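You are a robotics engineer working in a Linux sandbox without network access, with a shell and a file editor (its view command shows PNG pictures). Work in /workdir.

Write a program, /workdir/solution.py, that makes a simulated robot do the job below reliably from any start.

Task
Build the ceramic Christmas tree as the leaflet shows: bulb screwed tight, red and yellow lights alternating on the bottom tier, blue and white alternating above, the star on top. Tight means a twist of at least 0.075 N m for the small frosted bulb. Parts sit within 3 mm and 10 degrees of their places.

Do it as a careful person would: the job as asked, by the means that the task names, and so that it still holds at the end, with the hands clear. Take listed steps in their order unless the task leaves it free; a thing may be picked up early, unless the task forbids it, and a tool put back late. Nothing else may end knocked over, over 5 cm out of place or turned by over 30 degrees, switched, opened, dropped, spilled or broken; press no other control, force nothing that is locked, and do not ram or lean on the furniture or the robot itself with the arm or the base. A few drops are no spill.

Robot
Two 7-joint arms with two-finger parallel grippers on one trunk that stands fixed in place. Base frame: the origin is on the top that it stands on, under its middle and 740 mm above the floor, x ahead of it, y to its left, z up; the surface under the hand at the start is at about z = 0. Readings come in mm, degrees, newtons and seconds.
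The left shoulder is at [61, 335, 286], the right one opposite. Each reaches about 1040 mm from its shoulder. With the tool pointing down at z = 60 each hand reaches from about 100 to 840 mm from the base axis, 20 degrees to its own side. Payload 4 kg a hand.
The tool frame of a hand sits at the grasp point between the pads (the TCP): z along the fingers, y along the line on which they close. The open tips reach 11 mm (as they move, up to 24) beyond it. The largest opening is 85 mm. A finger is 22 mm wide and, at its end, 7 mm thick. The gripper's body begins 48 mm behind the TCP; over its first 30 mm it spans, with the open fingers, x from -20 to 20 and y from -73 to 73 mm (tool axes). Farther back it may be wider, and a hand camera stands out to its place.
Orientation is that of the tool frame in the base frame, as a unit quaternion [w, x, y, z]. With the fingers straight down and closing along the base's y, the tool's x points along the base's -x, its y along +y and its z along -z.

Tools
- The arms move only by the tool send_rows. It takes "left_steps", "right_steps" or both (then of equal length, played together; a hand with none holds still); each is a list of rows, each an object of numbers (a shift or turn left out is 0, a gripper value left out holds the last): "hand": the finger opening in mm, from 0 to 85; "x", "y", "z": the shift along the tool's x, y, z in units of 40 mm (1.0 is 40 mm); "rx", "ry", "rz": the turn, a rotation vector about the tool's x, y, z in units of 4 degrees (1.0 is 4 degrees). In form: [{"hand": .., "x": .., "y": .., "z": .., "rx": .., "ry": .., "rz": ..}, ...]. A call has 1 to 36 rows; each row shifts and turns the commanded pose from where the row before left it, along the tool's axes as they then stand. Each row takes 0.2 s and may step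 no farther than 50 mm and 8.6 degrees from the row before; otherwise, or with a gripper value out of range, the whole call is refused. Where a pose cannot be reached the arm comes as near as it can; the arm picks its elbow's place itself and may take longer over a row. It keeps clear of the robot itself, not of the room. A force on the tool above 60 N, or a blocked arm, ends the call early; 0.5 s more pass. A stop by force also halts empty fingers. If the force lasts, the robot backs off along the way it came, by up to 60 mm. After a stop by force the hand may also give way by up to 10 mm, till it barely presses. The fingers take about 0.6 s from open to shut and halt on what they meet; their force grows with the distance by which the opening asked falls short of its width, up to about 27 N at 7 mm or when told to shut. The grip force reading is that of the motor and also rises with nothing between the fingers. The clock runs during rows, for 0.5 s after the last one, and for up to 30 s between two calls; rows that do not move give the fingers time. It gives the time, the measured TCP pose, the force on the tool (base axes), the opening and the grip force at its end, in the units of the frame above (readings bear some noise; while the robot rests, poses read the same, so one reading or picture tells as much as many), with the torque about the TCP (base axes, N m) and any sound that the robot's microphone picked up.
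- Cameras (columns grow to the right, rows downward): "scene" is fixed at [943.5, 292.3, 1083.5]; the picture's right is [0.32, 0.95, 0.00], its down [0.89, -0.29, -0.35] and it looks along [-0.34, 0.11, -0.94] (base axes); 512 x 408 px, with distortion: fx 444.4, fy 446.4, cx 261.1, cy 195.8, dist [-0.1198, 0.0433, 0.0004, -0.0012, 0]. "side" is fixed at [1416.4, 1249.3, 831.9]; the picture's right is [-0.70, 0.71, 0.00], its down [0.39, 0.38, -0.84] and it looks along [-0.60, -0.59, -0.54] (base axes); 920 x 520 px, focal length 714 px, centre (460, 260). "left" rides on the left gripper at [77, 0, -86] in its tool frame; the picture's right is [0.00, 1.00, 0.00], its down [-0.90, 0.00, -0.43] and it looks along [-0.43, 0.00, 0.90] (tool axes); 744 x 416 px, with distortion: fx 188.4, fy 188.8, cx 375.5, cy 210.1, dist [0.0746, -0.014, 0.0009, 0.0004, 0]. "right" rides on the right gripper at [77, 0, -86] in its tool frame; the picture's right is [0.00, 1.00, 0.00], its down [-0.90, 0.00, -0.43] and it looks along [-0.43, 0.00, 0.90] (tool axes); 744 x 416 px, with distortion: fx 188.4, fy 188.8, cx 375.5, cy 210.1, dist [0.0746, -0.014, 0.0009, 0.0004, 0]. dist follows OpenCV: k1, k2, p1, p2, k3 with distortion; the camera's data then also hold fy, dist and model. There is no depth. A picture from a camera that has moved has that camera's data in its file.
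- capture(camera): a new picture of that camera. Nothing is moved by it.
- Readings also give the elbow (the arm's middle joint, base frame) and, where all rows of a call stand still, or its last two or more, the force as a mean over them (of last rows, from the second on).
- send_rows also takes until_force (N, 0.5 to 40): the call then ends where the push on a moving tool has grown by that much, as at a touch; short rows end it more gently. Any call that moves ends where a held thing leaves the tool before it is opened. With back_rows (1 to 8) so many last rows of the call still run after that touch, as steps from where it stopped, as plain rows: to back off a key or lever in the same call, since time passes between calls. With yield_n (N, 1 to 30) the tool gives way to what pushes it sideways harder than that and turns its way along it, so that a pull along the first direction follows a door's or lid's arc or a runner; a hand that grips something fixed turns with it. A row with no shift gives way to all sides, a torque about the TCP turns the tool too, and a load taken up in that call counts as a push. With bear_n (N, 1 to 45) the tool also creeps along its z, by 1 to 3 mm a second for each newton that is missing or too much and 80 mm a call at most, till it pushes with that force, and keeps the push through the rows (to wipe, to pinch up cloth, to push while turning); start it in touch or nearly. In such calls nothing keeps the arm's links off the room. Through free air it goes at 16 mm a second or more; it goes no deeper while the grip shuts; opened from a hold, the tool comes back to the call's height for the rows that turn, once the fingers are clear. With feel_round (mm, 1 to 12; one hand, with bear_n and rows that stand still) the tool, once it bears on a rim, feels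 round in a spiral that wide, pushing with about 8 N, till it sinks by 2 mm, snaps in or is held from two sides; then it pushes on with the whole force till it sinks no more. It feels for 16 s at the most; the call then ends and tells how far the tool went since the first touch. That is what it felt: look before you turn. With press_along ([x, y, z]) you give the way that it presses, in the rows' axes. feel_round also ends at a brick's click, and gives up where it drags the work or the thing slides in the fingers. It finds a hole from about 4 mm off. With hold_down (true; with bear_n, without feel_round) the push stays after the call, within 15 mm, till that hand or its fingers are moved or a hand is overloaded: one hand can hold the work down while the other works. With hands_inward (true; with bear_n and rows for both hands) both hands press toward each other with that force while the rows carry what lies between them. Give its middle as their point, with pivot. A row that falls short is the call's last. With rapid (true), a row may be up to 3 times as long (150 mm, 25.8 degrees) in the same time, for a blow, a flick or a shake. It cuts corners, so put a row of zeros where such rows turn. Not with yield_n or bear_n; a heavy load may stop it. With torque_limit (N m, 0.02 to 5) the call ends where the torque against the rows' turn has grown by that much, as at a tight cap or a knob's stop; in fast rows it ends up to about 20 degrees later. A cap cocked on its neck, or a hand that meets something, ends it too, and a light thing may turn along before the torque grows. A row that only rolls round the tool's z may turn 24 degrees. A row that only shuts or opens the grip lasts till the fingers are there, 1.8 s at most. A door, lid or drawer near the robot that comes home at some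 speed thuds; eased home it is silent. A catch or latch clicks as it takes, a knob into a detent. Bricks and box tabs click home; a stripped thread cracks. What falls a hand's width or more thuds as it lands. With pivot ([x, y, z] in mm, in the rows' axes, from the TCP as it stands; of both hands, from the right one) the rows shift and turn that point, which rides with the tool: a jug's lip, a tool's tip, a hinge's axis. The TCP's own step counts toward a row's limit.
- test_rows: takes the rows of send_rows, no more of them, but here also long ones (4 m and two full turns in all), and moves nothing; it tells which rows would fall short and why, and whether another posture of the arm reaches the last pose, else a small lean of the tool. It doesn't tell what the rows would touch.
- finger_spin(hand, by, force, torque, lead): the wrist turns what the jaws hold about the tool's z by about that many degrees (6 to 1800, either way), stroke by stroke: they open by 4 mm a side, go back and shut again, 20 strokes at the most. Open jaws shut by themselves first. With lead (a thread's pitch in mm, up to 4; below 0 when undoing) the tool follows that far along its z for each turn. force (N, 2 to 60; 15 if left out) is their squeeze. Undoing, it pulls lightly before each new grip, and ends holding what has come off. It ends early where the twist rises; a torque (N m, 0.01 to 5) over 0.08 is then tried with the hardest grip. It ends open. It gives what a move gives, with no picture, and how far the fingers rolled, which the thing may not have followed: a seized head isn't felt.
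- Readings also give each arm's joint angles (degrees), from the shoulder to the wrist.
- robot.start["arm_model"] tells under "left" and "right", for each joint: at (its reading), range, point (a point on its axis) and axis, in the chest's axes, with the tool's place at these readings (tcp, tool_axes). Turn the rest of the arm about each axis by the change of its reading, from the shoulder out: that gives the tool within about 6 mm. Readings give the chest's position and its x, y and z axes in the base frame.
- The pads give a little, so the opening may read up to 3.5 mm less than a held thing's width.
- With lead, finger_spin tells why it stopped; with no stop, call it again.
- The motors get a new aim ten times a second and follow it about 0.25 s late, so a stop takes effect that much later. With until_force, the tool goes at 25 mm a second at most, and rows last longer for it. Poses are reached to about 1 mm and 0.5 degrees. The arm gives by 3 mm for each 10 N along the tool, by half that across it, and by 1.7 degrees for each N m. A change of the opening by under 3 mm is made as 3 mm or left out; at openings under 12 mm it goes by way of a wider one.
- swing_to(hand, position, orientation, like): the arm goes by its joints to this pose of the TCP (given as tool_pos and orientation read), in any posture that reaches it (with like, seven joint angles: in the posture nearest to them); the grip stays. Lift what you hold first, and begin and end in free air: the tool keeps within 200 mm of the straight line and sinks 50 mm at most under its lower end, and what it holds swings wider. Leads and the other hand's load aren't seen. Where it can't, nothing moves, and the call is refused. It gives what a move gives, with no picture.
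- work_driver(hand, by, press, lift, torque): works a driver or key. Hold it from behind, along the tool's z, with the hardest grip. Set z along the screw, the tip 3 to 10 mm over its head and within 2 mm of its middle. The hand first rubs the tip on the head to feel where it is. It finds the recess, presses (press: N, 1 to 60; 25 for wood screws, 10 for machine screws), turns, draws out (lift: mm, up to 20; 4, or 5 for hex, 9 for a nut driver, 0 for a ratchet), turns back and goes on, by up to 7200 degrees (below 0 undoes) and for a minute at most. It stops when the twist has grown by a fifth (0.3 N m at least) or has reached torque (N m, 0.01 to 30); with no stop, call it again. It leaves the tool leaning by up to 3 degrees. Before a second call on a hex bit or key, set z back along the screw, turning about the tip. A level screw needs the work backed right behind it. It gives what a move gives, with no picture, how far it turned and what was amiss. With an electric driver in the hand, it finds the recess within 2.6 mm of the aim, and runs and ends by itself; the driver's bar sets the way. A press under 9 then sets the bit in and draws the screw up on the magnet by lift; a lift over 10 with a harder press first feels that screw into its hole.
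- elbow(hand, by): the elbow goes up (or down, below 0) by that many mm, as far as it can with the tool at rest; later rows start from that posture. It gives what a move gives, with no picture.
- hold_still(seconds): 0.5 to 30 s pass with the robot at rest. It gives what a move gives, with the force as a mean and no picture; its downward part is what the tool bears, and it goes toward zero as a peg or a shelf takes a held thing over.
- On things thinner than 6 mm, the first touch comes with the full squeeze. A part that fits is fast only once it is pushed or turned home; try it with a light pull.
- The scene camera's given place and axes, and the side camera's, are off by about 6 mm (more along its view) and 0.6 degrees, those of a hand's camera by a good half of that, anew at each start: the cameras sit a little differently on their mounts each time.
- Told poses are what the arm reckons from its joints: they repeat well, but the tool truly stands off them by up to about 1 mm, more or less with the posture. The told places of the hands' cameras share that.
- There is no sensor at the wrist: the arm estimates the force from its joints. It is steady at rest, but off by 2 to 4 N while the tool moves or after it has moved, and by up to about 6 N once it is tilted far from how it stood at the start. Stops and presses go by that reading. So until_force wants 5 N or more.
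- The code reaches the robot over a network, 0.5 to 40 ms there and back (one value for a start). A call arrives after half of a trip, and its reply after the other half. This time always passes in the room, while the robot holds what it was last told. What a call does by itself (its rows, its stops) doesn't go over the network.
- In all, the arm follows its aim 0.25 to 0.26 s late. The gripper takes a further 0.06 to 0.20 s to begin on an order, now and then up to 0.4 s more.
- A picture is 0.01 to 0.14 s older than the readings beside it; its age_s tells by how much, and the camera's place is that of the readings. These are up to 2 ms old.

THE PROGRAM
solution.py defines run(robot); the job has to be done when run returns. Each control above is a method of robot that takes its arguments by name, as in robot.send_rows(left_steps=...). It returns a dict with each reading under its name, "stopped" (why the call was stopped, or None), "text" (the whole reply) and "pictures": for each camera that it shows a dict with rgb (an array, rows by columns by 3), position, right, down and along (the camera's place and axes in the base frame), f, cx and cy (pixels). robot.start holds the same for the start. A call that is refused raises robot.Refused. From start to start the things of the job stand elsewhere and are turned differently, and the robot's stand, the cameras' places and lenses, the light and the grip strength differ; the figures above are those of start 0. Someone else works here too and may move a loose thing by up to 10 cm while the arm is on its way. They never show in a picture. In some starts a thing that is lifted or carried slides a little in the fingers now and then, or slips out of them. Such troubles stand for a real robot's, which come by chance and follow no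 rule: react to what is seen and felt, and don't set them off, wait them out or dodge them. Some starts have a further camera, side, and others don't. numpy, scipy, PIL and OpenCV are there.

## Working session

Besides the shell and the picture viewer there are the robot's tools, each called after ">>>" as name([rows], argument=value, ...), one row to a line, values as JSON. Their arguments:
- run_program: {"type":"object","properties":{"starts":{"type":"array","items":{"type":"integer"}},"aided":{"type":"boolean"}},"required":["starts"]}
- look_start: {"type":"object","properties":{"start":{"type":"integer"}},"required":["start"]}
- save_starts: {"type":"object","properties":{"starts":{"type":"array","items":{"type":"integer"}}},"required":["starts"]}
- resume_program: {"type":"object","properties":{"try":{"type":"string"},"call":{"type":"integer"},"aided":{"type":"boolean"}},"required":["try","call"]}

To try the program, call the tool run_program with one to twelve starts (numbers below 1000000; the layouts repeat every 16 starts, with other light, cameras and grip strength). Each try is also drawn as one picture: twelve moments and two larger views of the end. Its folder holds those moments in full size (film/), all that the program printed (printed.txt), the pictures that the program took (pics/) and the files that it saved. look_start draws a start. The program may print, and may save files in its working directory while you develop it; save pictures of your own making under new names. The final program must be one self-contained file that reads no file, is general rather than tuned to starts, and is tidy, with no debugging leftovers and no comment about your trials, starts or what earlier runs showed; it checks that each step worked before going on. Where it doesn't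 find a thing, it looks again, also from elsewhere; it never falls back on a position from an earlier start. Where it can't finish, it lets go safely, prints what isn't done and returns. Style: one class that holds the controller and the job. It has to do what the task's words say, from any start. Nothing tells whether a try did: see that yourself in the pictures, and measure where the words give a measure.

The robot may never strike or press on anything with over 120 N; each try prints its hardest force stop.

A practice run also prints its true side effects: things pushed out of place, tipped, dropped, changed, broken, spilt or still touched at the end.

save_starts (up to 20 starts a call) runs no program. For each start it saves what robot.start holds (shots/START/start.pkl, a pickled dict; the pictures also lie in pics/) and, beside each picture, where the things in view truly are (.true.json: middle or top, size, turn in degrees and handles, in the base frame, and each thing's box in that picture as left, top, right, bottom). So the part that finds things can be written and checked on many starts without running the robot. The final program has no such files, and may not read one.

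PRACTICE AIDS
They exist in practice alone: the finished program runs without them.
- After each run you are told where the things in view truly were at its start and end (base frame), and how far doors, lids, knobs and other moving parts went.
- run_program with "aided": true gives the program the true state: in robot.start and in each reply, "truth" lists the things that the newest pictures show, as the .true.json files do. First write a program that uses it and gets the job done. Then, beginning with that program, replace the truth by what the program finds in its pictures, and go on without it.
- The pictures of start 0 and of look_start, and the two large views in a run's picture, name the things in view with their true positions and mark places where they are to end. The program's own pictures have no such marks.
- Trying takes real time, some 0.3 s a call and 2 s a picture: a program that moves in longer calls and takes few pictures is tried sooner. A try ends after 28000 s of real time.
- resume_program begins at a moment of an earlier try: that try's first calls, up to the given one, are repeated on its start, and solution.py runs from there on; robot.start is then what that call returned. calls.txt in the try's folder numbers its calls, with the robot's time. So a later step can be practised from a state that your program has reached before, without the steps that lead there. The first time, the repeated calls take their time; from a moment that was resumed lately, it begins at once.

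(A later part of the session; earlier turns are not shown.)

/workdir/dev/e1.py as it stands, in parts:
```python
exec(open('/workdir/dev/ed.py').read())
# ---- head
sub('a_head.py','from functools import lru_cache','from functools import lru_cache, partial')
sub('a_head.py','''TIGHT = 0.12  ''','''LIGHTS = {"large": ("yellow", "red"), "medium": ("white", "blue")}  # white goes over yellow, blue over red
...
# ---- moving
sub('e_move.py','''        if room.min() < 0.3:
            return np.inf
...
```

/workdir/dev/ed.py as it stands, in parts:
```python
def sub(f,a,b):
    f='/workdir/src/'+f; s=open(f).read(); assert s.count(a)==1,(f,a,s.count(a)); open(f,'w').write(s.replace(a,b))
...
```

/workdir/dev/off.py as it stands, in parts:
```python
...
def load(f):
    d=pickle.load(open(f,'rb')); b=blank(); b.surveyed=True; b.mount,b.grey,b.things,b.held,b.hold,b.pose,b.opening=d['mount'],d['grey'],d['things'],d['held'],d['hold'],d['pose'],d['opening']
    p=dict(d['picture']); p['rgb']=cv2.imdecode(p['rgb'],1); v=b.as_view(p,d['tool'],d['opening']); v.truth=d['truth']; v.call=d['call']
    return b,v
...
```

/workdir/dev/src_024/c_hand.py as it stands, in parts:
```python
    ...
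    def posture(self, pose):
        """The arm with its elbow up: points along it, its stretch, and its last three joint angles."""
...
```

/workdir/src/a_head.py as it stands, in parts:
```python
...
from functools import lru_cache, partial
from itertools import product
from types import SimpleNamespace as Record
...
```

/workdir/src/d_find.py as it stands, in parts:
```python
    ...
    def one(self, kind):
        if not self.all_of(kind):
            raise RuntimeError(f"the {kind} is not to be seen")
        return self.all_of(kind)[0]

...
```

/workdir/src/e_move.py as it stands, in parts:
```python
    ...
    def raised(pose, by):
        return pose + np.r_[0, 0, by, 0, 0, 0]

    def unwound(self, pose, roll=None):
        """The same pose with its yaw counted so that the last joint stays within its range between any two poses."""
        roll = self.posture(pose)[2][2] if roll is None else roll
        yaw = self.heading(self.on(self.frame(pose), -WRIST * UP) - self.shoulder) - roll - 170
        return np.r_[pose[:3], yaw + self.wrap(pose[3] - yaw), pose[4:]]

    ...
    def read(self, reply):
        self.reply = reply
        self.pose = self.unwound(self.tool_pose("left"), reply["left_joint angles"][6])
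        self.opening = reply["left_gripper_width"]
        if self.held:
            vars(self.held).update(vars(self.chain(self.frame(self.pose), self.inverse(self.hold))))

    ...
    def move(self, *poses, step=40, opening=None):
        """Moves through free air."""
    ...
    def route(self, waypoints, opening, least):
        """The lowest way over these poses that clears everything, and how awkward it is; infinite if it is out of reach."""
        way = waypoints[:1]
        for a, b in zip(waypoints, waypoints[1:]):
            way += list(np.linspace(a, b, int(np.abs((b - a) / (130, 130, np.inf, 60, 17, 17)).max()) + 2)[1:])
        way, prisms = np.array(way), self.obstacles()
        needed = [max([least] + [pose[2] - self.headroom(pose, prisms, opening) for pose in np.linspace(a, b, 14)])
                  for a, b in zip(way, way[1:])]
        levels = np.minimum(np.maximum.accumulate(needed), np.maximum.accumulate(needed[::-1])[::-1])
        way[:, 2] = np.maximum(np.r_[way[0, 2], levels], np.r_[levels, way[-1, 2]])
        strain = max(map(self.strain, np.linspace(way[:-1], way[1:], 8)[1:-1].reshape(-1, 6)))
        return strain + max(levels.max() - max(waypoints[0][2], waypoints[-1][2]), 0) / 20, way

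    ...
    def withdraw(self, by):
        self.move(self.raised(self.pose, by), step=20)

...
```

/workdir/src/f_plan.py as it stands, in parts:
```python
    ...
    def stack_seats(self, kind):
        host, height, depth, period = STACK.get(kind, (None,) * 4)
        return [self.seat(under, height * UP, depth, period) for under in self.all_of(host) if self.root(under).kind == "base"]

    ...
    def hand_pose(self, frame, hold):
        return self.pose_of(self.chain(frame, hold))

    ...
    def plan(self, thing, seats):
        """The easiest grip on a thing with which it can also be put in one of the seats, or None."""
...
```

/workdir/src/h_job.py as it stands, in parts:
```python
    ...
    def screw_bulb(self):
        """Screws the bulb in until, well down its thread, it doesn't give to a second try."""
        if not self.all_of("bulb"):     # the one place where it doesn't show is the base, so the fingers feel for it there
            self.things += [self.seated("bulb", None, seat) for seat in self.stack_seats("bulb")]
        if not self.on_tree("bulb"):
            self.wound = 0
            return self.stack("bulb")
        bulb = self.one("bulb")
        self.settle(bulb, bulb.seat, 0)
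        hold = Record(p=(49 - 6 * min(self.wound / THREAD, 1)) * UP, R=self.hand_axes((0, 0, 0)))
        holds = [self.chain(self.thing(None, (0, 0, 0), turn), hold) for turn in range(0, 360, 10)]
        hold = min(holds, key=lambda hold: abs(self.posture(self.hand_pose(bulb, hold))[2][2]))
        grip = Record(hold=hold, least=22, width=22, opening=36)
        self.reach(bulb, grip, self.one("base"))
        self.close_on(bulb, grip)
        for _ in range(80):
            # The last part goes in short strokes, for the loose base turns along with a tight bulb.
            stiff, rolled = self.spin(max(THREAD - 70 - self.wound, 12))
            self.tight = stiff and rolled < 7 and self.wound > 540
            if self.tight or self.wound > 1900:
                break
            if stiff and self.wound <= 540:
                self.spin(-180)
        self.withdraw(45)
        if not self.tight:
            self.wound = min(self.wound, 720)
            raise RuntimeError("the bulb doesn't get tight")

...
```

View /workdir/v/a.png

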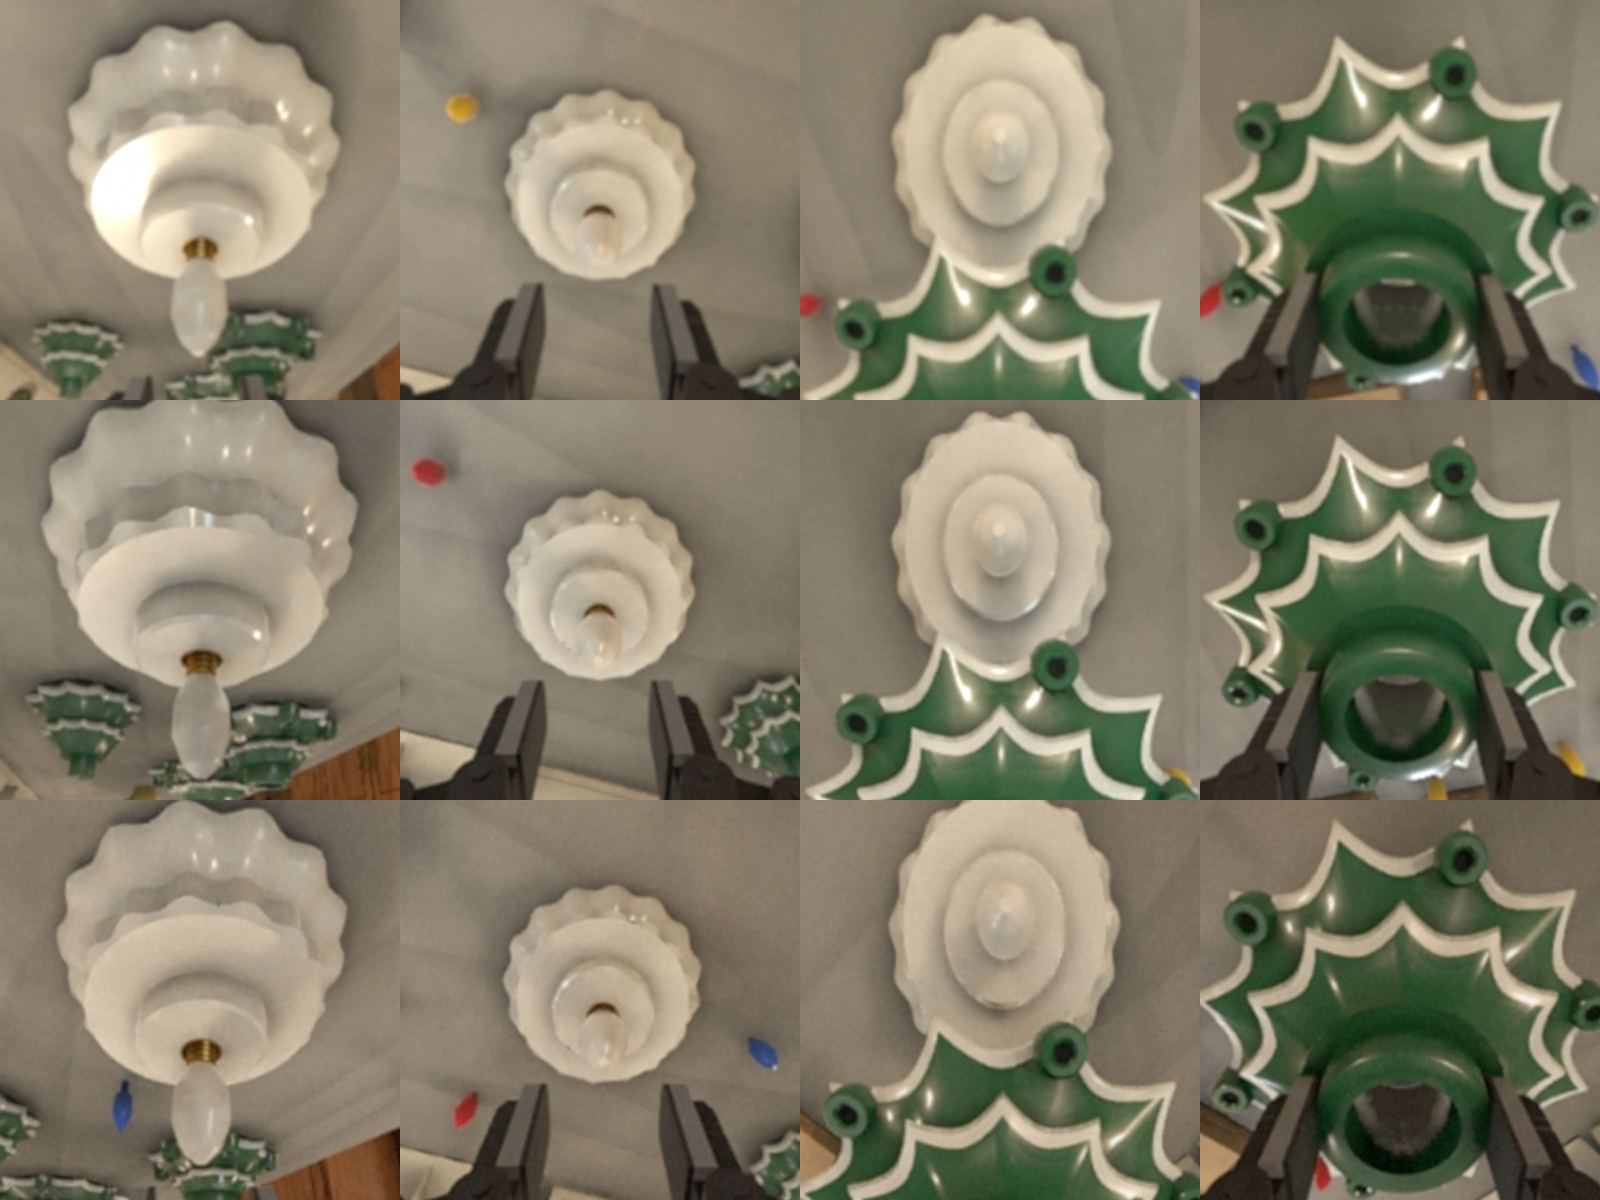

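```bash
cd /workdir; cat > /tmp/e.py <<'E'
exec(open('/workdir/dev/ed.py').read())
sub('a_head.py','from itertools import product','from itertools import dropwhile, product')
sub('e_move.py','''        strain = max(map(self.strain, np.linspace(way[:-1], way[1:], 8)[1:-1].reshape(-1, 6)))
''','''        strains = [self.strain(pose) for a, b in zip(way, way[1:]) for pose in np.linspace(a, b, 8)[1:-1]]
        strain = max(dropwhile(np.isinf, strains), default=np.inf)      # a way may lead out of a cramped posture
''')
E
python3 /tmp/e.py; sed -n '/def route/,/def lift_elbow/p' src/e_move.py; sed -n '/def unwound/,/def rows/p' src/e_move.py
cat > dev/t17.py <<'E'
exec(open('/workdir/dev/off.py').read())
for s,pose in ((76,[519.1,464.1,129.5,-334,0,-.4]),(78,[479.5,448.1,127.4,18.2,.8,.1]),(83,[482.4,439.9,128.3,19.6,-.5,.3])):
    b,v=load(sorted(glob.glob(f'/workdir/runs/030_start{s}/v*.pkl'))[-1]); b.pose=np.array(pose); b.opening=31.6
    L=b.one('large'); plan=b.plan(L,b.stack_seats('large')); goal=b.unwound(b.raised(b.hand_pose(L,plan.hold),55))
    print(b.posture(b.pose)[2],b.unwound(b.pose))
    c,w=b.route([b.pose,goal],plan.opening,0); print(c); print(np.c_[w,[b.unwound(p)[3] for p in w],[b.posture(p)[2][2] for p in w]])
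E
OMP_NUM_THREADS=1 python3 dev/t17.py
```

```text
    def route(self, waypoints, opening, least):
        """The lowest way over these poses that clears everything, and how awkward it is; infinite if it is out of reach."""
        way = waypoints[:1]
        for a, b in zip(waypoints, waypoints[1:]):
            way += list(np.linspace(a, b, int(np.abs((b - a) / (130, 130, np.inf, 60, 17, 17)).max()) + 2)[1:])
        way, prisms = np.array(way), self.obstacles()
        needed = [max([least] + [pose[2] - self.headroom(pose, prisms, opening) for pose in np.linspace(a, b, 14)])
                  for a, b in zip(way, way[1:])]
        levels = np.minimum(np.maximum.accumulate(needed), np.maximum.accumulate(needed[::-1])[::-1])
        way[:, 2] = np.maximum(np.r_[way[0, 2], levels], np.r_[levels, way[-1, 2]])
        strains = [self.strain(pose) for a, b in zip(way, way[1:]) for pose in np.linspace(a, b, 8)[1:-1]]
        strain = max(dropwhile(np.isinf, strains), default=np.inf)      # a way may lead out of a cramped posture
        return strain + max(levels.max() - max(waypoints[0][2], waypoints[-1][2]), 0) / 20, way

    def travel(self, goal, opening=None, least=0):
        """Goes to a pose, or as low over it as leaves room all round. Where the straight way is awkward, goes by the middle."""
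        start, goal = self.pose, self.unwound(goal)

        def inward(pose):
            offset = np.r_[max(pose[0], 500), pose[1]] - self.shoulder[:2]
            return np.r_[self.shoulder[:2] + offset * min(1, 600 / np.linalg.norm(offset)), 0, pose[3], 0, 0]

        cost, way = self.route([start, goal], opening, least)
        if cost > 2:
            detour_cost, detour = self.route([start, inward(start), inward(goal), goal], opening, least)
            cost, way = (detour_cost, detour) if detour_cost + 1 < cost else (cost, way)
        if cost == np.inf:
            raise RuntimeError("there is no clear way for the hand")
        way = [start, *way, self.raised(goal, max(-self.headroom(goal, self.obstacles(), opening), 0))]
        for before, pose in zip(way, way[1:]):
            if np.abs(pose - before).max() > 0.5:
                self.move(pose, opening=opening)
                self.lift_elbow()
        if opening and abs(self.opening - opening) > 3:
            self.grip(opening)

    def lift_elbow(self):
    def unwound(self, pose, roll=None):
        """The same pose with its yaw counted so that the last joint stays within its range between any two poses."""
        roll = self.posture(pose)[2][2] if roll is None else roll
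        yaw = self.heading(self.on(self.frame(pose), -WRIST * UP) - self.shoulder) - roll - 170
        return np.r_[pose[:3], yaw + self.wrap(pose[3] - yaw), pose[4:]]

    def tool_pose(self, hand):
        w, x, y, z = self.reply[hand + "_orientation"]
        return self.pose_of(Record(p=self.reply[hand + "_tool_pos"], R=Rotation.from_quat((x, y, z, w)).as_matrix()))

    def read(self, reply):
        self.reply = reply
        self.pose = self.unwound(self.tool_pose("left"), reply["left_joint angles"][6])
        self.opening = reply["left_gripper_width"]
        if self.held:
            vars(self.held).update(vars(self.chain(self.frame(self.pose), self.inverse(self.hold))))

    def rows(self, poses, step):
(np.float64(-0.09059111571985673), np.float64(51.54144223350792), np.float64(177.84133842314742)) [ 519.1  464.1  129.5 -334.     0.    -0.4]
2.0788840135749447
[[ 519.1   464.1   129.5  -334.      0.     -0.4  -334.    177.84]
 [ 544.7   334.56  128.54 -329.38    0.     -0.27 -329.38  157.52]
 [ 570.3   205.02   94.54 -324.77    0.     -0.13 -324.77  138.59]
 [ 595.9    75.47  123.   -320.15    0.      0.   -320.15  122.27]]
(np.float64(1.10966742836658), np.float64(46.48820635044154), np.float64(-176.41364263306775)) [479.5 448.1 127.4  18.2   0.8   0.1]
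2.221456308427655
[[ 479.5   448.1   128.87   18.2     0.8     0.1    18.2  -176.41]
 [ 498.36  331.19  128.87   -9.88    0.53    0.07   -9.88 -163.46]
 [ 517.22  214.28   94.57  -37.96    0.27    0.03  -37.96 -149.24]
 [ 536.07   97.36  123.    -66.04    0.      0.    -66.04 -132.53]]
(np.float64(-0.6508147875784122), np.float64(46.26308333184211), np.float64(-176.83954288731627)) [482.4 439.9 128.3  19.6  -0.5   0.3]
2.1764848659199085
[[ 482.4   439.9   129.08   19.6    -0.5     0.3    19.6  -176.84]
 [ 509.88  314.53  129.08  -11.05   -0.33    0.2   -11.05 -162.99]
 [ 537.36  189.17   95.48  -41.71   -0.17    0.1   -41.71 -147.02]
 [ 564.84   63.8   123.    -72.36    0.      0.    -72.36 -127.93]]
```

```bash
cd /workdir; cat > /tmp/e.py <<'E'
exec(open('/workdir/dev/ed.py').read())
sub('e_move.py','np.linspace(a, b, 8)[1:-1]]','np.linspace(a, b, 8)[:-1]]')
sub('h_job.py','''        self.withdraw(45)
        if not self.tight:''','''        self.withdraw(45)
        self.move(self.raised(self.aim, 45))
        if not self.tight:''')
E
python3 /tmp/e.py; dev/mk.sh
```

```text
1624 solution.py
```

>>> run_program(starts=[76,78,83,85,86,87,88,89,90,91,92,93], aided=true)

```text
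start 76: the program ran to its end; ended at 697 s after 418 calls; force stops 0; side effects: none; picture: runs/031_start76/film.png
truly, at the start (base frame, mm): white tree base middle [519.0, 465.0, 23.0], turned -92.0 degrees; large tree tier middle [596.0, 77.0, 31.0], turned 175.0 degrees; red peg light middle [711.0, 835.0, 18.0], turned -1.0 degrees; yellow peg light middle [676.0, 401.0, 18.0], turned -76.0 degrees; red peg light middle [456.0, 714.0, 18.0], turned 18.0 degrees; yellow peg light middle [726.0, 514.0, 18.0], turned 92.0 degrees; red peg light middle [703.0, 550.0, 18.0], turned 2.0 degrees; yellow peg light middle [670.0, 549.0, 18.0], turned -59.0 degrees; medium tree tier middle [575.0, 283.0, 29.0], turned 178.0 degrees; blue peg light middle [461.0, 635.0, 18.0], turned -40.0 degrees; white peg light middle [681.0, 470.0, 18.0], turned -79.0 degrees; blue peg light middle [442.0, 678.0, 18.0], turned -19.0 degrees; white peg light middle [546.0, 581.0, 18.0], turned 61.0 degrees; blue peg light middle [723.0, 760.0, 18.0], turned -63.0 degrees; white peg light middle [552.0, 819.0, 18.0], turned 175.0 degrees; pointed tree top middle [455.0, 236.0, 31.0], turned -93.0 degrees
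truly, at the end (base frame, mm): white tree base middle [518.0, 463.0, 23.0], turned -94.0 degrees; large tree tier middle [519.0, 463.0, 63.0], turned -180.0 degrees; red peg light middle [447.0, 463.0, 60.0], turned 164.0 degrees; yellow peg light middle [590.0, 464.0, 60.0], turned -106.0 degrees; red peg light middle [555.0, 402.0, 60.0], turned 17.0 degrees; yellow peg light middle [483.0, 524.0, 60.0], turned 153.0 degrees; red peg light middle [554.0, 525.0, 60.0], turned -28.0 degrees; yellow peg light middle [484.0, 402.0, 60.0], turned -58.0 degrees; medium tree tier middle [517.0, 463.0, 107.0], turned -180.0 degrees; blue peg light middle [543.0, 507.0, 106.0], turned -54.0 degrees; white peg light middle [492.0, 506.0, 106.0], turned 72.0 degrees; blue peg light middle [543.0, 419.0, 106.0], turned -169.0 degrees; white peg light middle [568.0, 463.0, 106.0], turned 121.0 degrees; blue peg light middle [466.0, 463.0, 106.0], turned 56.0 degrees; white peg light middle [492.0, 419.0, 106.0], turned 69.0 degrees; pointed tree top middle [518.0, 464.0, 152.0], turned -90.0 degrees
The tree is built.

start 78: the program ran to its end; ended at 793 s after 502 calls; force stops 0; side effects: none; picture: runs/031_start78/film.png
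truly, at the start (base frame, mm): white tree base middle [479.0, 448.0, 23.0], turned -69.0 degrees; large tree tier middle [536.0, 98.0, 31.0], turned -6.0 degrees; red peg light middle [715.0, 612.0, 18.0], turned -103.0 degrees; yellow peg light middle [735.0, 337.0, 18.0], turned -93.0 degrees; red peg light middle [482.0, 758.0, 18.0], turned -57.0 degrees; yellow peg light middle [458.0, 721.0, 18.0], turned -131.0 degrees; red peg light middle [644.0, 516.0, 18.0], turned -101.0 degrees; yellow peg light middle [692.0, 496.0, 18.0], turned 161.0 degrees; medium tree tier middle [626.0, 288.0, 29.0], turned 93.0 degrees; blue peg light middle [550.0, 756.0, 18.0], turned -112.0 degrees; white peg light middle [672.0, 540.0, 6.0], turned -1.0 degrees; blue peg light middle [579.0, 785.0, 6.0], turned -91.0 degrees; white peg light middle [410.0, 598.0, 18.0], turned 39.0 degrees; blue peg light middle [681.0, 829.0, 18.0], turned -50.0 degrees; white peg light middle [589.0, 540.0, 18.0], turned -160.0 degrees; pointed tree top middle [455.0, 256.0, 31.0], turned 94.0 degrees
truly, at the end (base frame, mm): white tree base middle [480.0, 449.0, 23.0], turned -70.0 degrees; large tree tier middle [480.0, 449.0, 63.0], turned 30.0 degrees; red peg light middle [480.0, 379.0, 60.0], turned 136.0 degrees; yellow peg light middle [418.0, 413.0, 60.0], turned 146.0 degrees; red peg light middle [419.0, 485.0, 60.0], turned 3.0 degrees; yellow peg light middle [542.0, 413.0, 60.0], turned -70.0 degrees; red peg light middle [542.0, 484.0, 60.0], turned -101.0 degrees; yellow peg light middle [480.0, 520.0, 60.0], turned -168.0 degrees; medium tree tier middle [480.0, 450.0, 107.0], turned 31.0 degrees; blue peg light middle [481.0, 399.0, 106.0], turned -156.0 degrees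; white peg light middle [479.0, 501.0, 106.0], turned 25.0 degrees; blue peg light middle [524.0, 476.0, 106.0], turned -137.0 degrees; white peg light middle [437.0, 423.0, 106.0], turned 38.0 degrees; blue peg light middle [436.0, 474.0, 106.0], turned 71.0 degrees; white peg light middle [525.0, 425.0, 106.0], turned 141.0 degrees; pointed tree top middle [479.0, 450.0, 152.0], turned 91.0 degrees
The tree is built.

start 83: the program ran to its end; ended at 807 s after 503 calls; force stops 0; side effects: none; picture: runs/031_start83/film.png
truly, at the start (base frame, mm): white tree base middle [483.0, 439.0, 23.0], turned -87.0 degrees; large tree tier middle [566.0, 63.0, 31.0], turned 3.0 degrees; red peg light middle [677.0, 808.0, 18.0], turned 163.0 degrees; yellow peg light middle [626.0, 823.0, 18.0], turned 138.0 degrees; red peg light middle [648.0, 421.0, 18.0], turned 153.0 degrees; yellow peg light middle [667.0, 537.0, 18.0], turned 149.0 degrees; red peg light middle [727.0, 648.0, 6.0], turned -71.0 degrees; yellow peg light middle [583.0, 766.0, 18.0], turned -16.0 degrees; medium tree tier middle [634.0, 264.0, 29.0], turned 92.0 degrees; blue peg light middle [425.0, 526.0, 18.0], turned -41.0 degrees; white peg light middle [743.0, 824.0, 18.0], turned -9.0 degrees; blue peg light middle [591.0, 633.0, 18.0], turned 106.0 degrees; white peg light middle [587.0, 593.0, 18.0], turned -14.0 degrees; blue peg light middle [584.0, 733.0, 18.0], turned 159.0 degrees; white peg light middle [427.0, 717.0, 18.0], turned -68.0 degrees; pointed tree top middle [488.0, 296.0, 31.0], turned 89.0 degrees
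truly, at the end (base frame, mm): white tree base middle [484.0, 440.0, 23.0], turned -87.0 degrees; large tree tier middle [484.0, 441.0, 63.0], turned 30.0 degrees; red peg light middle [423.0, 476.0, 60.0], turned -106.0 degrees; yellow peg light middle [423.0, 405.0, 60.0], turned -11.0 degrees; red peg light middle [546.0, 477.0, 60.0], turned 153.0 degrees; yellow peg light middle [546.0, 406.0, 60.0], turned -105.0 degrees; red peg light middle [485.0, 370.0, 60.0], turned 27.0 degrees; yellow peg light middle [484.0, 512.0, 60.0], turned -75.0 degrees; medium tree tier middle [483.0, 441.0, 107.0], turned 90.0 degrees; blue peg light middle [484.0, 390.0, 106.0], turned -160.0 degrees; white peg light middle [439.0, 415.0, 106.0], turned -174.0 degrees; blue peg light middle [439.0, 467.0, 106.0], turned 92.0 degrees; white peg light middle [484.0, 492.0, 106.0], turned -89.0 degrees; blue peg light middle [528.0, 466.0, 106.0], turned -170.0 degrees; white peg light middle [528.0, 416.0, 106.0], turned 154.0 degrees; pointed tree top middle [484.0, 440.0, 152.0], turned 90.0 degrees
The tree is built.

start 85: the program ran to its end; ended at 721 s after 442 calls; force stops 0; side effects: none; picture: runs/031_start85/film.png
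truly, at the start (base frame, mm): white tree base middle [559.0, 481.0, 23.0], turned 72.0 degrees; large tree tier middle [520.0, 101.0, 31.0], turned -167.0 degrees; red peg light middle [457.0, 691.0, 18.0], turned -64.0 degrees; yellow peg light middle [409.0, 610.0, 18.0], turned -134.0 degrees; red peg light middle [457.0, 459.0, 18.0], turned -106.0 degrees; yellow peg light middle [690.0, 542.0, 18.0], turned -149.0 degrees; red peg light middle [681.0, 662.0, 18.0], turned -106.0 degrees; yellow peg light middle [489.0, 794.0, 18.0], turned -80.0 degrees; medium tree tier middle [635.0, 292.0, 29.0], turned 92.0 degrees; blue peg light middle [432.0, 723.0, 18.0], turned -58.0 degrees; white peg light middle [671.0, 426.0, 18.0], turned -158.0 degrees; blue peg light middle [697.0, 835.0, 18.0], turned 121.0 degrees; white peg light middle [453.0, 539.0, 18.0], turned 108.0 degrees; blue peg light middle [722.0, 634.0, 18.0], turned -106.0 degrees; white peg light middle [467.0, 756.0, 18.0], turned 17.0 degrees; pointed tree top middle [452.0, 342.0, 31.0], turned 100.0 degrees
truly, at the end (base frame, mm): white tree base middle [559.0, 481.0, 23.0], turned 72.0 degrees; large tree tier middle [560.0, 481.0, 63.0], turned -166.0 degrees; red peg light middle [541.0, 412.0, 60.0], turned -110.0 degrees; yellow peg light middle [490.0, 463.0, 60.0], turned -165.0 degrees; red peg light middle [628.0, 498.0, 60.0], turned -150.0 degrees; yellow peg light middle [579.0, 549.0, 60.0], turned -106.0 degrees; red peg light middle [510.0, 532.0, 60.0], turned 14.0 degrees; yellow peg light middle [609.0, 430.0, 60.0], turned -142.0 degrees; medium tree tier middle [560.0, 482.0, 107.0], turned 74.0 degrees; blue peg light middle [525.0, 518.0, 106.0], turned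 -12.0 degrees; white peg light middle [575.0, 531.0, 106.0], turned 156.0 degrees; blue peg light middle [547.0, 433.0, 106.0], turned -16.0 degrees; white peg light middle [596.0, 446.0, 106.0], turned 106.0 degrees; blue peg light middle [610.0, 494.0, 106.0], turned -136.0 degrees; white peg light middle [511.0, 470.0, 106.0], turned 121.0 degrees; pointed tree top middle [560.0, 481.0, 152.0], turned 134.0 degrees
The tree is built.

start 86: the program ran to its end; ended at 762 s after 477 calls; force stops 0; side effects: none; picture: runs/031_start86/film.png
truly, at the start (base frame, mm): white tree base middle [548.0, 454.0, 23.0], turned 84.0 degrees; large tree tier middle [605.0, 82.0, 31.0], turned -168.0 degrees; red peg light middle [424.0, 367.0, 18.0], turned 71.0 degrees; yellow peg light middle [408.0, 550.0, 18.0], turned -34.0 degrees; red peg light middle [409.0, 499.0, 18.0], turned 142.0 degrees; yellow peg light middle [637.0, 396.0, 18.0], turned 64.0 degrees; red peg light middle [473.0, 667.0, 18.0], turned 38.0 degrees; yellow peg light middle [703.0, 759.0, 18.0], turned -134.0 degrees; medium tree tier middle [618.0, 291.0, 29.0], turned 72.0 degrees; blue peg light middle [488.0, 556.0, 18.0], turned -159.0 degrees; white peg light middle [446.0, 589.0, 18.0], turned -84.0 degrees; blue peg light middle [475.0, 769.0, 18.0], turned 52.0 degrees; white peg light middle [651.0, 470.0, 18.0], turned -70.0 degrees; blue peg light middle [711.0, 850.0, 18.0], turned -65.0 degrees; white peg light middle [655.0, 856.0, 18.0], turned 17.0 degrees; pointed tree top middle [469.0, 249.0, 31.0], turned 106.0 degrees
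truly, at the end (base frame, mm): white tree base middle [547.0, 453.0, 23.0], turned 84.0 degrees; large tree tier middle [547.0, 453.0, 63.0], turned -165.0 degrees; red peg light middle [597.0, 403.0, 60.0], turned 11.0 degrees; yellow peg light middle [496.0, 503.0, 60.0], turned -109.0 degrees; red peg light middle [478.0, 434.0, 60.0], turned 142.0 degrees; yellow peg light middle [615.0, 472.0, 60.0], turned 165.0 degrees; red peg light middle [565.0, 522.0, 60.0], turned -22.0 degrees; yellow peg light middle [529.0, 385.0, 60.0], turned 120.0 degrees; medium tree tier middle [546.0, 454.0, 107.0], turned 77.0 degrees; blue peg light middle [583.0, 419.0, 106.0], turned -143.0 degrees; white peg light middle [535.0, 405.0, 106.0], turned -128.0 degrees; blue peg light middle [557.0, 504.0, 106.0], turned 174.0 degrees; white peg light middle [595.0, 469.0, 106.0], turned -157.0 degrees; blue peg light middle [497.0, 439.0, 106.0], turned 119.0 degrees; white peg light middle [509.0, 488.0, 106.0], turned 125.0 degrees; pointed tree top middle [547.0, 455.0, 152.0], turned 107.0 degrees
The tree is built.

start 87: the program ran to its end; ended at 791 s after 503 calls; force stops 0; side effects: none; picture: runs/031_start87/film.png
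truly, at the start (base frame, mm): white tree base middle [487.0, 419.0, 23.0], turned 98.0 degrees; large tree tier middle [607.0, 91.0, 31.0], turned 18.0 degrees; red peg light middle [714.0, 561.0, 6.0], turned 92.0 degrees; yellow peg light middle [539.0, 779.0, 18.0], turned -8.0 degrees; red peg light middle [733.0, 494.0, 18.0], turned 48.0 degrees; yellow peg light middle [639.0, 480.0, 18.0], turned -128.0 degrees; red peg light middle [524.0, 583.0, 18.0], turned -49.0 degrees; yellow peg light middle [568.0, 729.0, 18.0], turned -11.0 degrees; medium tree tier middle [629.0, 286.0, 29.0], turned 86.0 degrees; blue peg light middle [615.0, 816.0, 18.0], turned 21.0 degrees; white peg light middle [441.0, 632.0, 18.0], turned -92.0 degrees; blue peg light middle [498.0, 788.0, 18.0], turned 91.0 degrees; white peg light middle [465.0, 634.0, 18.0], turned -1.0 degrees; blue peg light middle [715.0, 783.0, 18.0], turned 65.0 degrees; white peg light middle [640.0, 534.0, 18.0], turned -90.0 degrees; pointed tree top middle [486.0, 287.0, 31.0], turned -102.0 degrees
truly, at the end (base frame, mm): white tree base middle [486.0, 419.0, 23.0], turned 98.0 degrees; large tree tier middle [486.0, 420.0, 63.0], turned 45.0 degrees; red peg light middle [436.0, 369.0, 60.0], turned -138.0 degrees; yellow peg light middle [417.0, 438.0, 60.0], turned 67.0 degrees; red peg light middle [555.0, 402.0, 60.0], turned 78.0 degrees; yellow peg light middle [505.0, 351.0, 60.0], turned -68.0 degrees; red peg light middle [467.0, 488.0, 60.0], turned -109.0 degrees; yellow peg light middle [536.0, 471.0, 60.0], turned 19.0 degrees; medium tree tier middle [487.0, 419.0, 107.0], turned 105.0 degrees; blue peg light middle [452.0, 383.0, 106.0], turned 156.0 degrees; white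 peg light middle [501.0, 370.0, 106.0], turned -107.0 degrees; blue peg light middle [537.0, 407.0, 106.0], turned 135.0 degrees; white peg light middle [438.0, 432.0, 106.0], turned -15.0 degrees; blue peg light middle [474.0, 468.0, 106.0], turned 142.0 degrees; white peg light middle [523.0, 456.0, 106.0], turned -103.0 degrees; pointed tree top middle [487.0, 419.0, 152.0], turned -104.0 degrees
Trouble: the top isn't where it was.
The tree is built.

start 88: the program ran to its end; ended at 712 s after 440 calls; force stops 0; side effects: none; picture: runs/031_start88/film.png
truly, at the start (base frame, mm): white tree base middle [568.0, 443.0, 23.0], turned 78.0 degrees; large tree tier middle [542.0, 72.0, 31.0], turned 88.0 degrees; red peg light middle [463.0, 512.0, 18.0], turned -75.0 degrees; yellow peg light middle [450.0, 621.0, 18.0], turned 116.0 degrees; red peg light middle [570.0, 585.0, 18.0], turned 128.0 degrees; yellow peg light middle [694.0, 517.0, 18.0], turned -22.0 degrees; red peg light middle [722.0, 714.0, 18.0], turned 68.0 degrees; yellow peg light middle [743.0, 549.0, 18.0], turned -92.0 degrees; medium tree tier middle [636.0, 255.0, 29.0], turned -37.0 degrees; blue peg light middle [463.0, 704.0, 18.0], turned -38.0 degrees; white peg light middle [543.0, 775.0, 18.0], turned 19.0 degrees; blue peg light middle [606.0, 840.0, 18.0], turned 100.0 degrees; white peg light middle [608.0, 545.0, 18.0], turned -4.0 degrees; blue peg light middle [728.0, 652.0, 18.0], turned 121.0 degrees; white peg light middle [635.0, 810.0, 18.0], turned 151.0 degrees; pointed tree top middle [489.0, 291.0, 31.0], turned 89.0 degrees
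truly, at the end (base frame, mm): white tree base middle [568.0, 442.0, 23.0], turned 78.0 degrees; large tree tier middle [567.0, 442.0, 63.0], turned 90.0 degrees; red peg light middle [506.0, 407.0, 60.0], turned -15.0 degrees; yellow peg light middle [506.0, 478.0, 60.0], turned 176.0 degrees; red peg light middle [567.0, 514.0, 60.0], turned -172.0 degrees; yellow peg light middle [629.0, 478.0, 60.0], turned -7.0 degrees; red peg light middle [628.0, 407.0, 60.0], turned -23.0 degrees; yellow peg light middle [567.0, 372.0, 60.0], turned 149.0 degrees; medium tree tier middle [566.0, 443.0, 107.0], turned -31.0 degrees; blue peg light middle [609.0, 417.0, 106.0], turned -159.0 degrees; white peg light middle [523.0, 469.0, 106.0], turned 78.0 degrees; blue peg light middle [522.0, 418.0, 106.0], turned -142.0 degrees; white peg light middle [565.0, 392.0, 106.0], turned -5.0 degrees; blue peg light middle [567.0, 493.0, 106.0], turned -179.0 degrees; white peg light middle [611.0, 467.0, 106.0], turned 103.0 degrees; pointed tree top middle [567.0, 443.0, 152.0], turned 89.0 degrees
The tree is built.

start 89: the program ran to its end; ended at 783 s after 476 calls; force stops 0; side effects: none; picture: runs/031_start89/film.png
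truly, at the start (base frame, mm): white tree base middle [667.0, 485.0, 23.0], turned -7.0 degrees; large tree tier middle [542.0, 93.0, 31.0], turned -101.0 degrees; red peg light middle [525.0, 488.0, 18.0], turned 71.0 degrees; yellow peg light middle [582.0, 862.0, 18.0], turned 23.0 degrees; red peg light middle [445.0, 578.0, 18.0], turned 105.0 degrees; yellow peg light middle [576.0, 460.0, 18.0], turned 21.0 degrees; red peg light middle [631.0, 858.0, 18.0], turned 147.0 degrees; yellow peg light middle [742.0, 639.0, 18.0], turned 87.0 degrees; medium tree tier middle [626.0, 307.0, 29.0], turned -10.0 degrees; blue peg light middle [405.0, 396.0, 18.0], turned 9.0 degrees; white peg light middle [432.0, 513.0, 18.0], turned 135.0 degrees; blue peg light middle [555.0, 781.0, 18.0], turned -22.0 degrees; white peg light middle [433.0, 708.0, 18.0], turned -7.0 degrees; blue peg light middle [706.0, 753.0, 18.0], turned -27.0 degrees; white peg light middle [710.0, 575.0, 18.0], turned 177.0 degrees; pointed tree top middle [479.0, 356.0, 31.0], turned 169.0 degrees
truly, at the end (base frame, mm): white tree base middle [666.0, 484.0, 23.0], turned -14.0 degrees; large tree tier middle [666.0, 483.0, 63.0], turned -105.0 degrees; red peg light middle [597.0, 464.0, 60.0], turned 12.0 degrees; yellow peg light middle [615.0, 533.0, 60.0], turned 113.0 degrees; red peg light middle [684.0, 552.0, 60.0], turned 90.0 degrees; yellow peg light middle [648.0, 415.0, 60.0], turned -40.0 degrees; red peg light middle [716.0, 434.0, 60.0], turned 43.0 degrees; yellow peg light middle [734.0, 502.0, 60.0], turned 73.0 degrees; medium tree tier middle [666.0, 482.0, 107.0], turned 15.0 degrees; blue peg light middle [679.0, 531.0, 106.0], turned -4.0 degrees; white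 peg light middle [715.0, 495.0, 106.0], turned 59.0 degrees; blue peg light middle [616.0, 468.0, 106.0], turned 52.0 degrees; white peg light middle [630.0, 518.0, 106.0], turned -68.0 degrees; blue peg light middle [701.0, 445.0, 106.0], turned -86.0 degrees; white peg light middle [652.0, 433.0, 106.0], turned 57.0 degrees; pointed tree top middle [666.0, 482.0, 152.0], turned 165.0 degrees
The tree is built.

start 90: the program ran to its end; ended at 769 s after 474 calls; force stops 0; side effects: none; picture: runs/031_start90/film.png
truly, at the start (base frame, mm): white tree base middle [561.0, 436.0, 23.0], turned 83.0 degrees; large tree tier middle [596.0, 78.0, 31.0], turned -173.0 degrees; red peg light middle [510.0, 794.0, 18.0], turned 17.0 degrees; yellow peg light middle [584.0, 522.0, 18.0], turned 32.0 degrees; red peg light middle [705.0, 663.0, 18.0], turned -125.0 degrees; yellow peg light middle [614.0, 843.0, 18.0], turned -56.0 degrees; red peg light middle [692.0, 471.0, 18.0], turned 0.0 degrees; yellow peg light middle [573.0, 765.0, 18.0], turned 118.0 degrees; medium tree tier middle [609.0, 249.0, 29.0], turned -8.0 degrees; blue peg light middle [728.0, 694.0, 18.0], turned 118.0 degrees; white peg light middle [439.0, 706.0, 18.0], turned 13.0 degrees; blue peg light middle [629.0, 805.0, 18.0], turned -176.0 degrees; white peg light middle [427.0, 612.0, 18.0], turned -144.0 degrees; blue peg light middle [472.0, 586.0, 18.0], turned 76.0 degrees; white peg light middle [466.0, 759.0, 18.0], turned 71.0 degrees; pointed tree top middle [450.0, 242.0, 31.0], turned -130.0 degrees
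truly, at the end (base frame, mm): white tree base middle [561.0, 436.0, 23.0], turned 82.0 degrees; large tree tier middle [561.0, 436.0, 63.0], turned -179.0 degrees; red peg light middle [527.0, 374.0, 60.0], turned -44.0 degrees; yellow peg light middle [491.0, 435.0, 60.0], turned 107.0 degrees; red peg light middle [525.0, 496.0, 60.0], turned -4.0 degrees; yellow peg light middle [598.0, 375.0, 60.0], turned -174.0 degrees; red peg light middle [633.0, 436.0, 60.0], turned 0.0 degrees; yellow peg light middle [596.0, 497.0, 60.0], turned 164.0 degrees; medium tree tier middle [561.0, 435.0, 107.0], turned 1.0 degrees; blue peg light middle [535.0, 478.0, 106.0], turned -122.0 degrees; white peg light middle [587.0, 391.0, 106.0], turned -135.0 degrees; blue peg light middle [536.0, 390.0, 106.0], turned -26.0 degrees; white peg light middle [586.0, 479.0, 106.0], turned -173.0 degrees; blue peg light middle [612.0, 435.0, 106.0], turned 92.0 degrees; white peg light middle [510.0, 434.0, 106.0], turned 132.0 degrees; pointed tree top middle [561.0, 436.0, 152.0], turned -119.0 degrees
The tree is built.

start 91: the program ran to its end; ended at 843 s after 533 calls; force stops 0; side effects: none; picture: runs/031_start91/film.png
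truly, at the start (base frame, mm): white tree base middle [494.0, 479.0, 23.0], turned -170.0 degrees; large tree tier middle [585.0, 79.0, 31.0], turned -103.0 degrees; red peg light middle [694.0, 451.0, 18.0], turned -37.0 degrees; yellow peg light middle [627.0, 520.0, 18.0], turned 88.0 degrees; red peg light middle [649.0, 444.0, 18.0], turned -14.0 degrees; yellow peg light middle [401.0, 512.0, 18.0], turned -143.0 degrees; red peg light middle [580.0, 849.0, 18.0], turned 134.0 degrees; yellow peg light middle [640.0, 542.0, 6.0], turned 176.0 degrees; medium tree tier middle [631.0, 298.0, 29.0], turned 78.0 degrees; blue peg light middle [584.0, 701.0, 18.0], turned 125.0 degrees; white peg light middle [563.0, 790.0, 18.0], turned 171.0 degrees; blue peg light middle [695.0, 817.0, 18.0], turned -85.0 degrees; white peg light middle [655.0, 408.0, 18.0], turned -5.0 degrees; blue peg light middle [458.0, 588.0, 18.0], turned -141.0 degrees; white peg light middle [532.0, 573.0, 18.0], turned 104.0 degrees; pointed tree top middle [480.0, 245.0, 31.0], turned 1.0 degrees
truly, at the end (base frame, mm): white tree base middle [494.0, 479.0, 23.0], turned -170.0 degrees; large tree tier middle [494.0, 479.0, 63.0], turned -106.0 degrees; red peg light middle [514.0, 547.0, 60.0], turned 82.0 degrees; yellow peg light middle [475.0, 410.0, 60.0], turned 58.0 degrees; red peg light middle [544.0, 428.0, 60.0], turned -14.0 degrees; yellow peg light middle [563.0, 497.0, 60.0], turned -76.0 degrees; red peg light middle [425.0, 461.0, 60.0], turned -48.0 degrees; yellow peg light middle [445.0, 529.0, 60.0], turned 60.0 degrees; medium tree tier middle [494.0, 478.0, 107.0], turned 74.0 degrees; blue peg light middle [507.0, 526.0, 106.0], turned -115.0 degrees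; white peg light middle [458.0, 514.0, 106.0], turned -70.0 degrees; blue peg light middle [444.0, 465.0, 106.0], turned 93.0 degrees; white peg light middle [543.0, 490.0, 106.0], turned -5.0 degrees; blue peg light middle [529.0, 441.0, 106.0], turned -143.0 degrees; white peg light middle [480.0, 429.0, 106.0], turned -1.0 degrees; pointed tree top middle [493.0, 477.0, 152.0], turned 14.0 degrees
The tree is built.

start 92: the program ran to its end; ended at 717 s after 425 calls; force stops 0; side effects: none; picture: runs/031_start92/film.png
truly, at the start (base frame, mm): white tree base middle [519.0, 465.0, 23.0], turned -92.0 degrees; large tree tier middle [596.0, 77.0, 31.0], turned 175.0 degrees; red peg light middle [711.0, 835.0, 18.0], turned -1.0 degrees; yellow peg light middle [676.0, 401.0, 18.0], turned -76.0 degrees; red peg light middle [456.0, 714.0, 18.0], turned 18.0 degrees; yellow peg light middle [726.0, 514.0, 18.0], turned 92.0 degrees; red peg light middle [703.0, 550.0, 18.0], turned 2.0 degrees; yellow peg light middle [670.0, 549.0, 18.0], turned -59.0 degrees; medium tree tier middle [575.0, 283.0, 29.0], turned 178.0 degrees; blue peg light middle [461.0, 635.0, 18.0], turned -40.0 degrees; white peg light middle [681.0, 470.0, 18.0], turned -79.0 degrees; blue peg light middle [442.0, 678.0, 18.0], turned -19.0 degrees; white peg light middle [546.0, 581.0, 18.0], turned 61.0 degrees; blue peg light middle [723.0, 760.0, 18.0], turned -63.0 degrees; white peg light middle [552.0, 819.0, 18.0], turned 175.0 degrees; pointed tree top middle [455.0, 236.0, 31.0], turned -93.0 degrees
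truly, at the end (base frame, mm): white tree base middle [519.0, 464.0, 23.0], turned -116.0 degrees; large tree tier middle [519.0, 465.0, 63.0], turned 180.0 degrees; red peg light middle [484.0, 527.0, 60.0], turned 74.0 degrees; yellow peg light middle [448.0, 466.0, 60.0], turned -107.0 degrees; red peg light middle [483.0, 404.0, 60.0], turned 61.0 degrees; yellow peg light middle [555.0, 404.0, 60.0], turned -27.0 degrees; red peg light middle [590.0, 464.0, 60.0], turned 46.0 degrees; yellow peg light middle [555.0, 526.0, 60.0], turned 46.0 degrees; medium tree tier middle [519.0, 465.0, 107.0], turned 180.0 degrees; blue peg light middle [569.0, 465.0, 106.0], turned -10.0 degrees; white peg light middle [544.0, 421.0, 106.0], turned 177.0 degrees; blue peg light middle [493.0, 421.0, 106.0], turned 40.0 degrees; white peg light middle [544.0, 509.0, 106.0], turned 17.0 degrees; blue peg light middle [493.0, 509.0, 106.0], turned 27.0 degrees; white peg light middle [467.0, 465.0, 106.0], turned -109.0 degrees; pointed tree top middle [518.0, 466.0, 152.0], turned -90.0 degrees
The tree is built.

start 93: the program ran to its end; ended at 787 s after 502 calls; force stops 0; side effects: none; picture: runs/031_start93/film.png
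truly, at the start (base frame, mm): white tree base middle [522.0, 434.0, 23.0], turned -93.0 degrees; large tree tier middle [621.0, 85.0, 31.0], turned 86.0 degrees; red peg light middle [576.0, 831.0, 18.0], turned -79.0 degrees; yellow peg light middle [442.0, 577.0, 18.0], turned -121.0 degrees; red peg light middle [557.0, 537.0, 18.0], turned -4.0 degrees; yellow peg light middle [420.0, 643.0, 18.0], turned 110.0 degrees; red peg light middle [721.0, 465.0, 18.0], turned -8.0 degrees; yellow peg light middle [536.0, 584.0, 18.0], turned 79.0 degrees; medium tree tier middle [624.0, 267.0, 29.0], turned -26.0 degrees; blue peg light middle [708.0, 838.0, 18.0], turned 21.0 degrees; white peg light middle [705.0, 665.0, 18.0], turned 74.0 degrees; blue peg light middle [563.0, 755.0, 18.0], turned -78.0 degrees; white peg light middle [410.0, 545.0, 18.0], turned 126.0 degrees; blue peg light middle [652.0, 521.0, 18.0], turned -39.0 degrees; white peg light middle [687.0, 618.0, 6.0], turned 100.0 degrees; pointed tree top middle [472.0, 281.0, 31.0], turned -44.0 degrees
truly, at the end (base frame, mm): white tree base middle [521.0, 433.0, 23.0], turned -94.0 degrees; large tree tier middle [521.0, 433.0, 63.0], turned 76.0 degrees; red peg light middle [538.0, 501.0, 60.0], turned -68.0 degrees; yellow peg light middle [470.0, 482.0, 60.0], turned -77.0 degrees; red peg light middle [453.0, 414.0, 60.0], turned -72.0 degrees; yellow peg light middle [589.0, 452.0, 60.0], turned 155.0 degrees; red peg light middle [571.0, 384.0, 60.0], turned -67.0 degrees; yellow peg light middle [504.0, 364.0, 60.0], turned 49.0 degrees; medium tree tier middle [521.0, 433.0, 107.0], turned -49.0 degrees; blue peg light middle [471.0, 423.0, 106.0], turned 153.0 degrees;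 white peg light middle [487.0, 471.0, 106.0], turned 130.0 degrees; blue peg light middle [555.0, 395.0, 106.0], turned -142.0 degrees; white peg light middle [505.0, 385.0, 106.0], turned 168.0 degrees; blue peg light middle [538.0, 482.0, 106.0], turned -30.0 degrees; white peg light middle [571.0, 443.0, 106.0], turned -15.0 degrees; pointed tree top middle [522.0, 433.0, 152.0], turned -49.0 degrees
Trouble: the large slipped out of the fingers.
Trouble: the peg doesn't stand in its place.
The tree is built.
```

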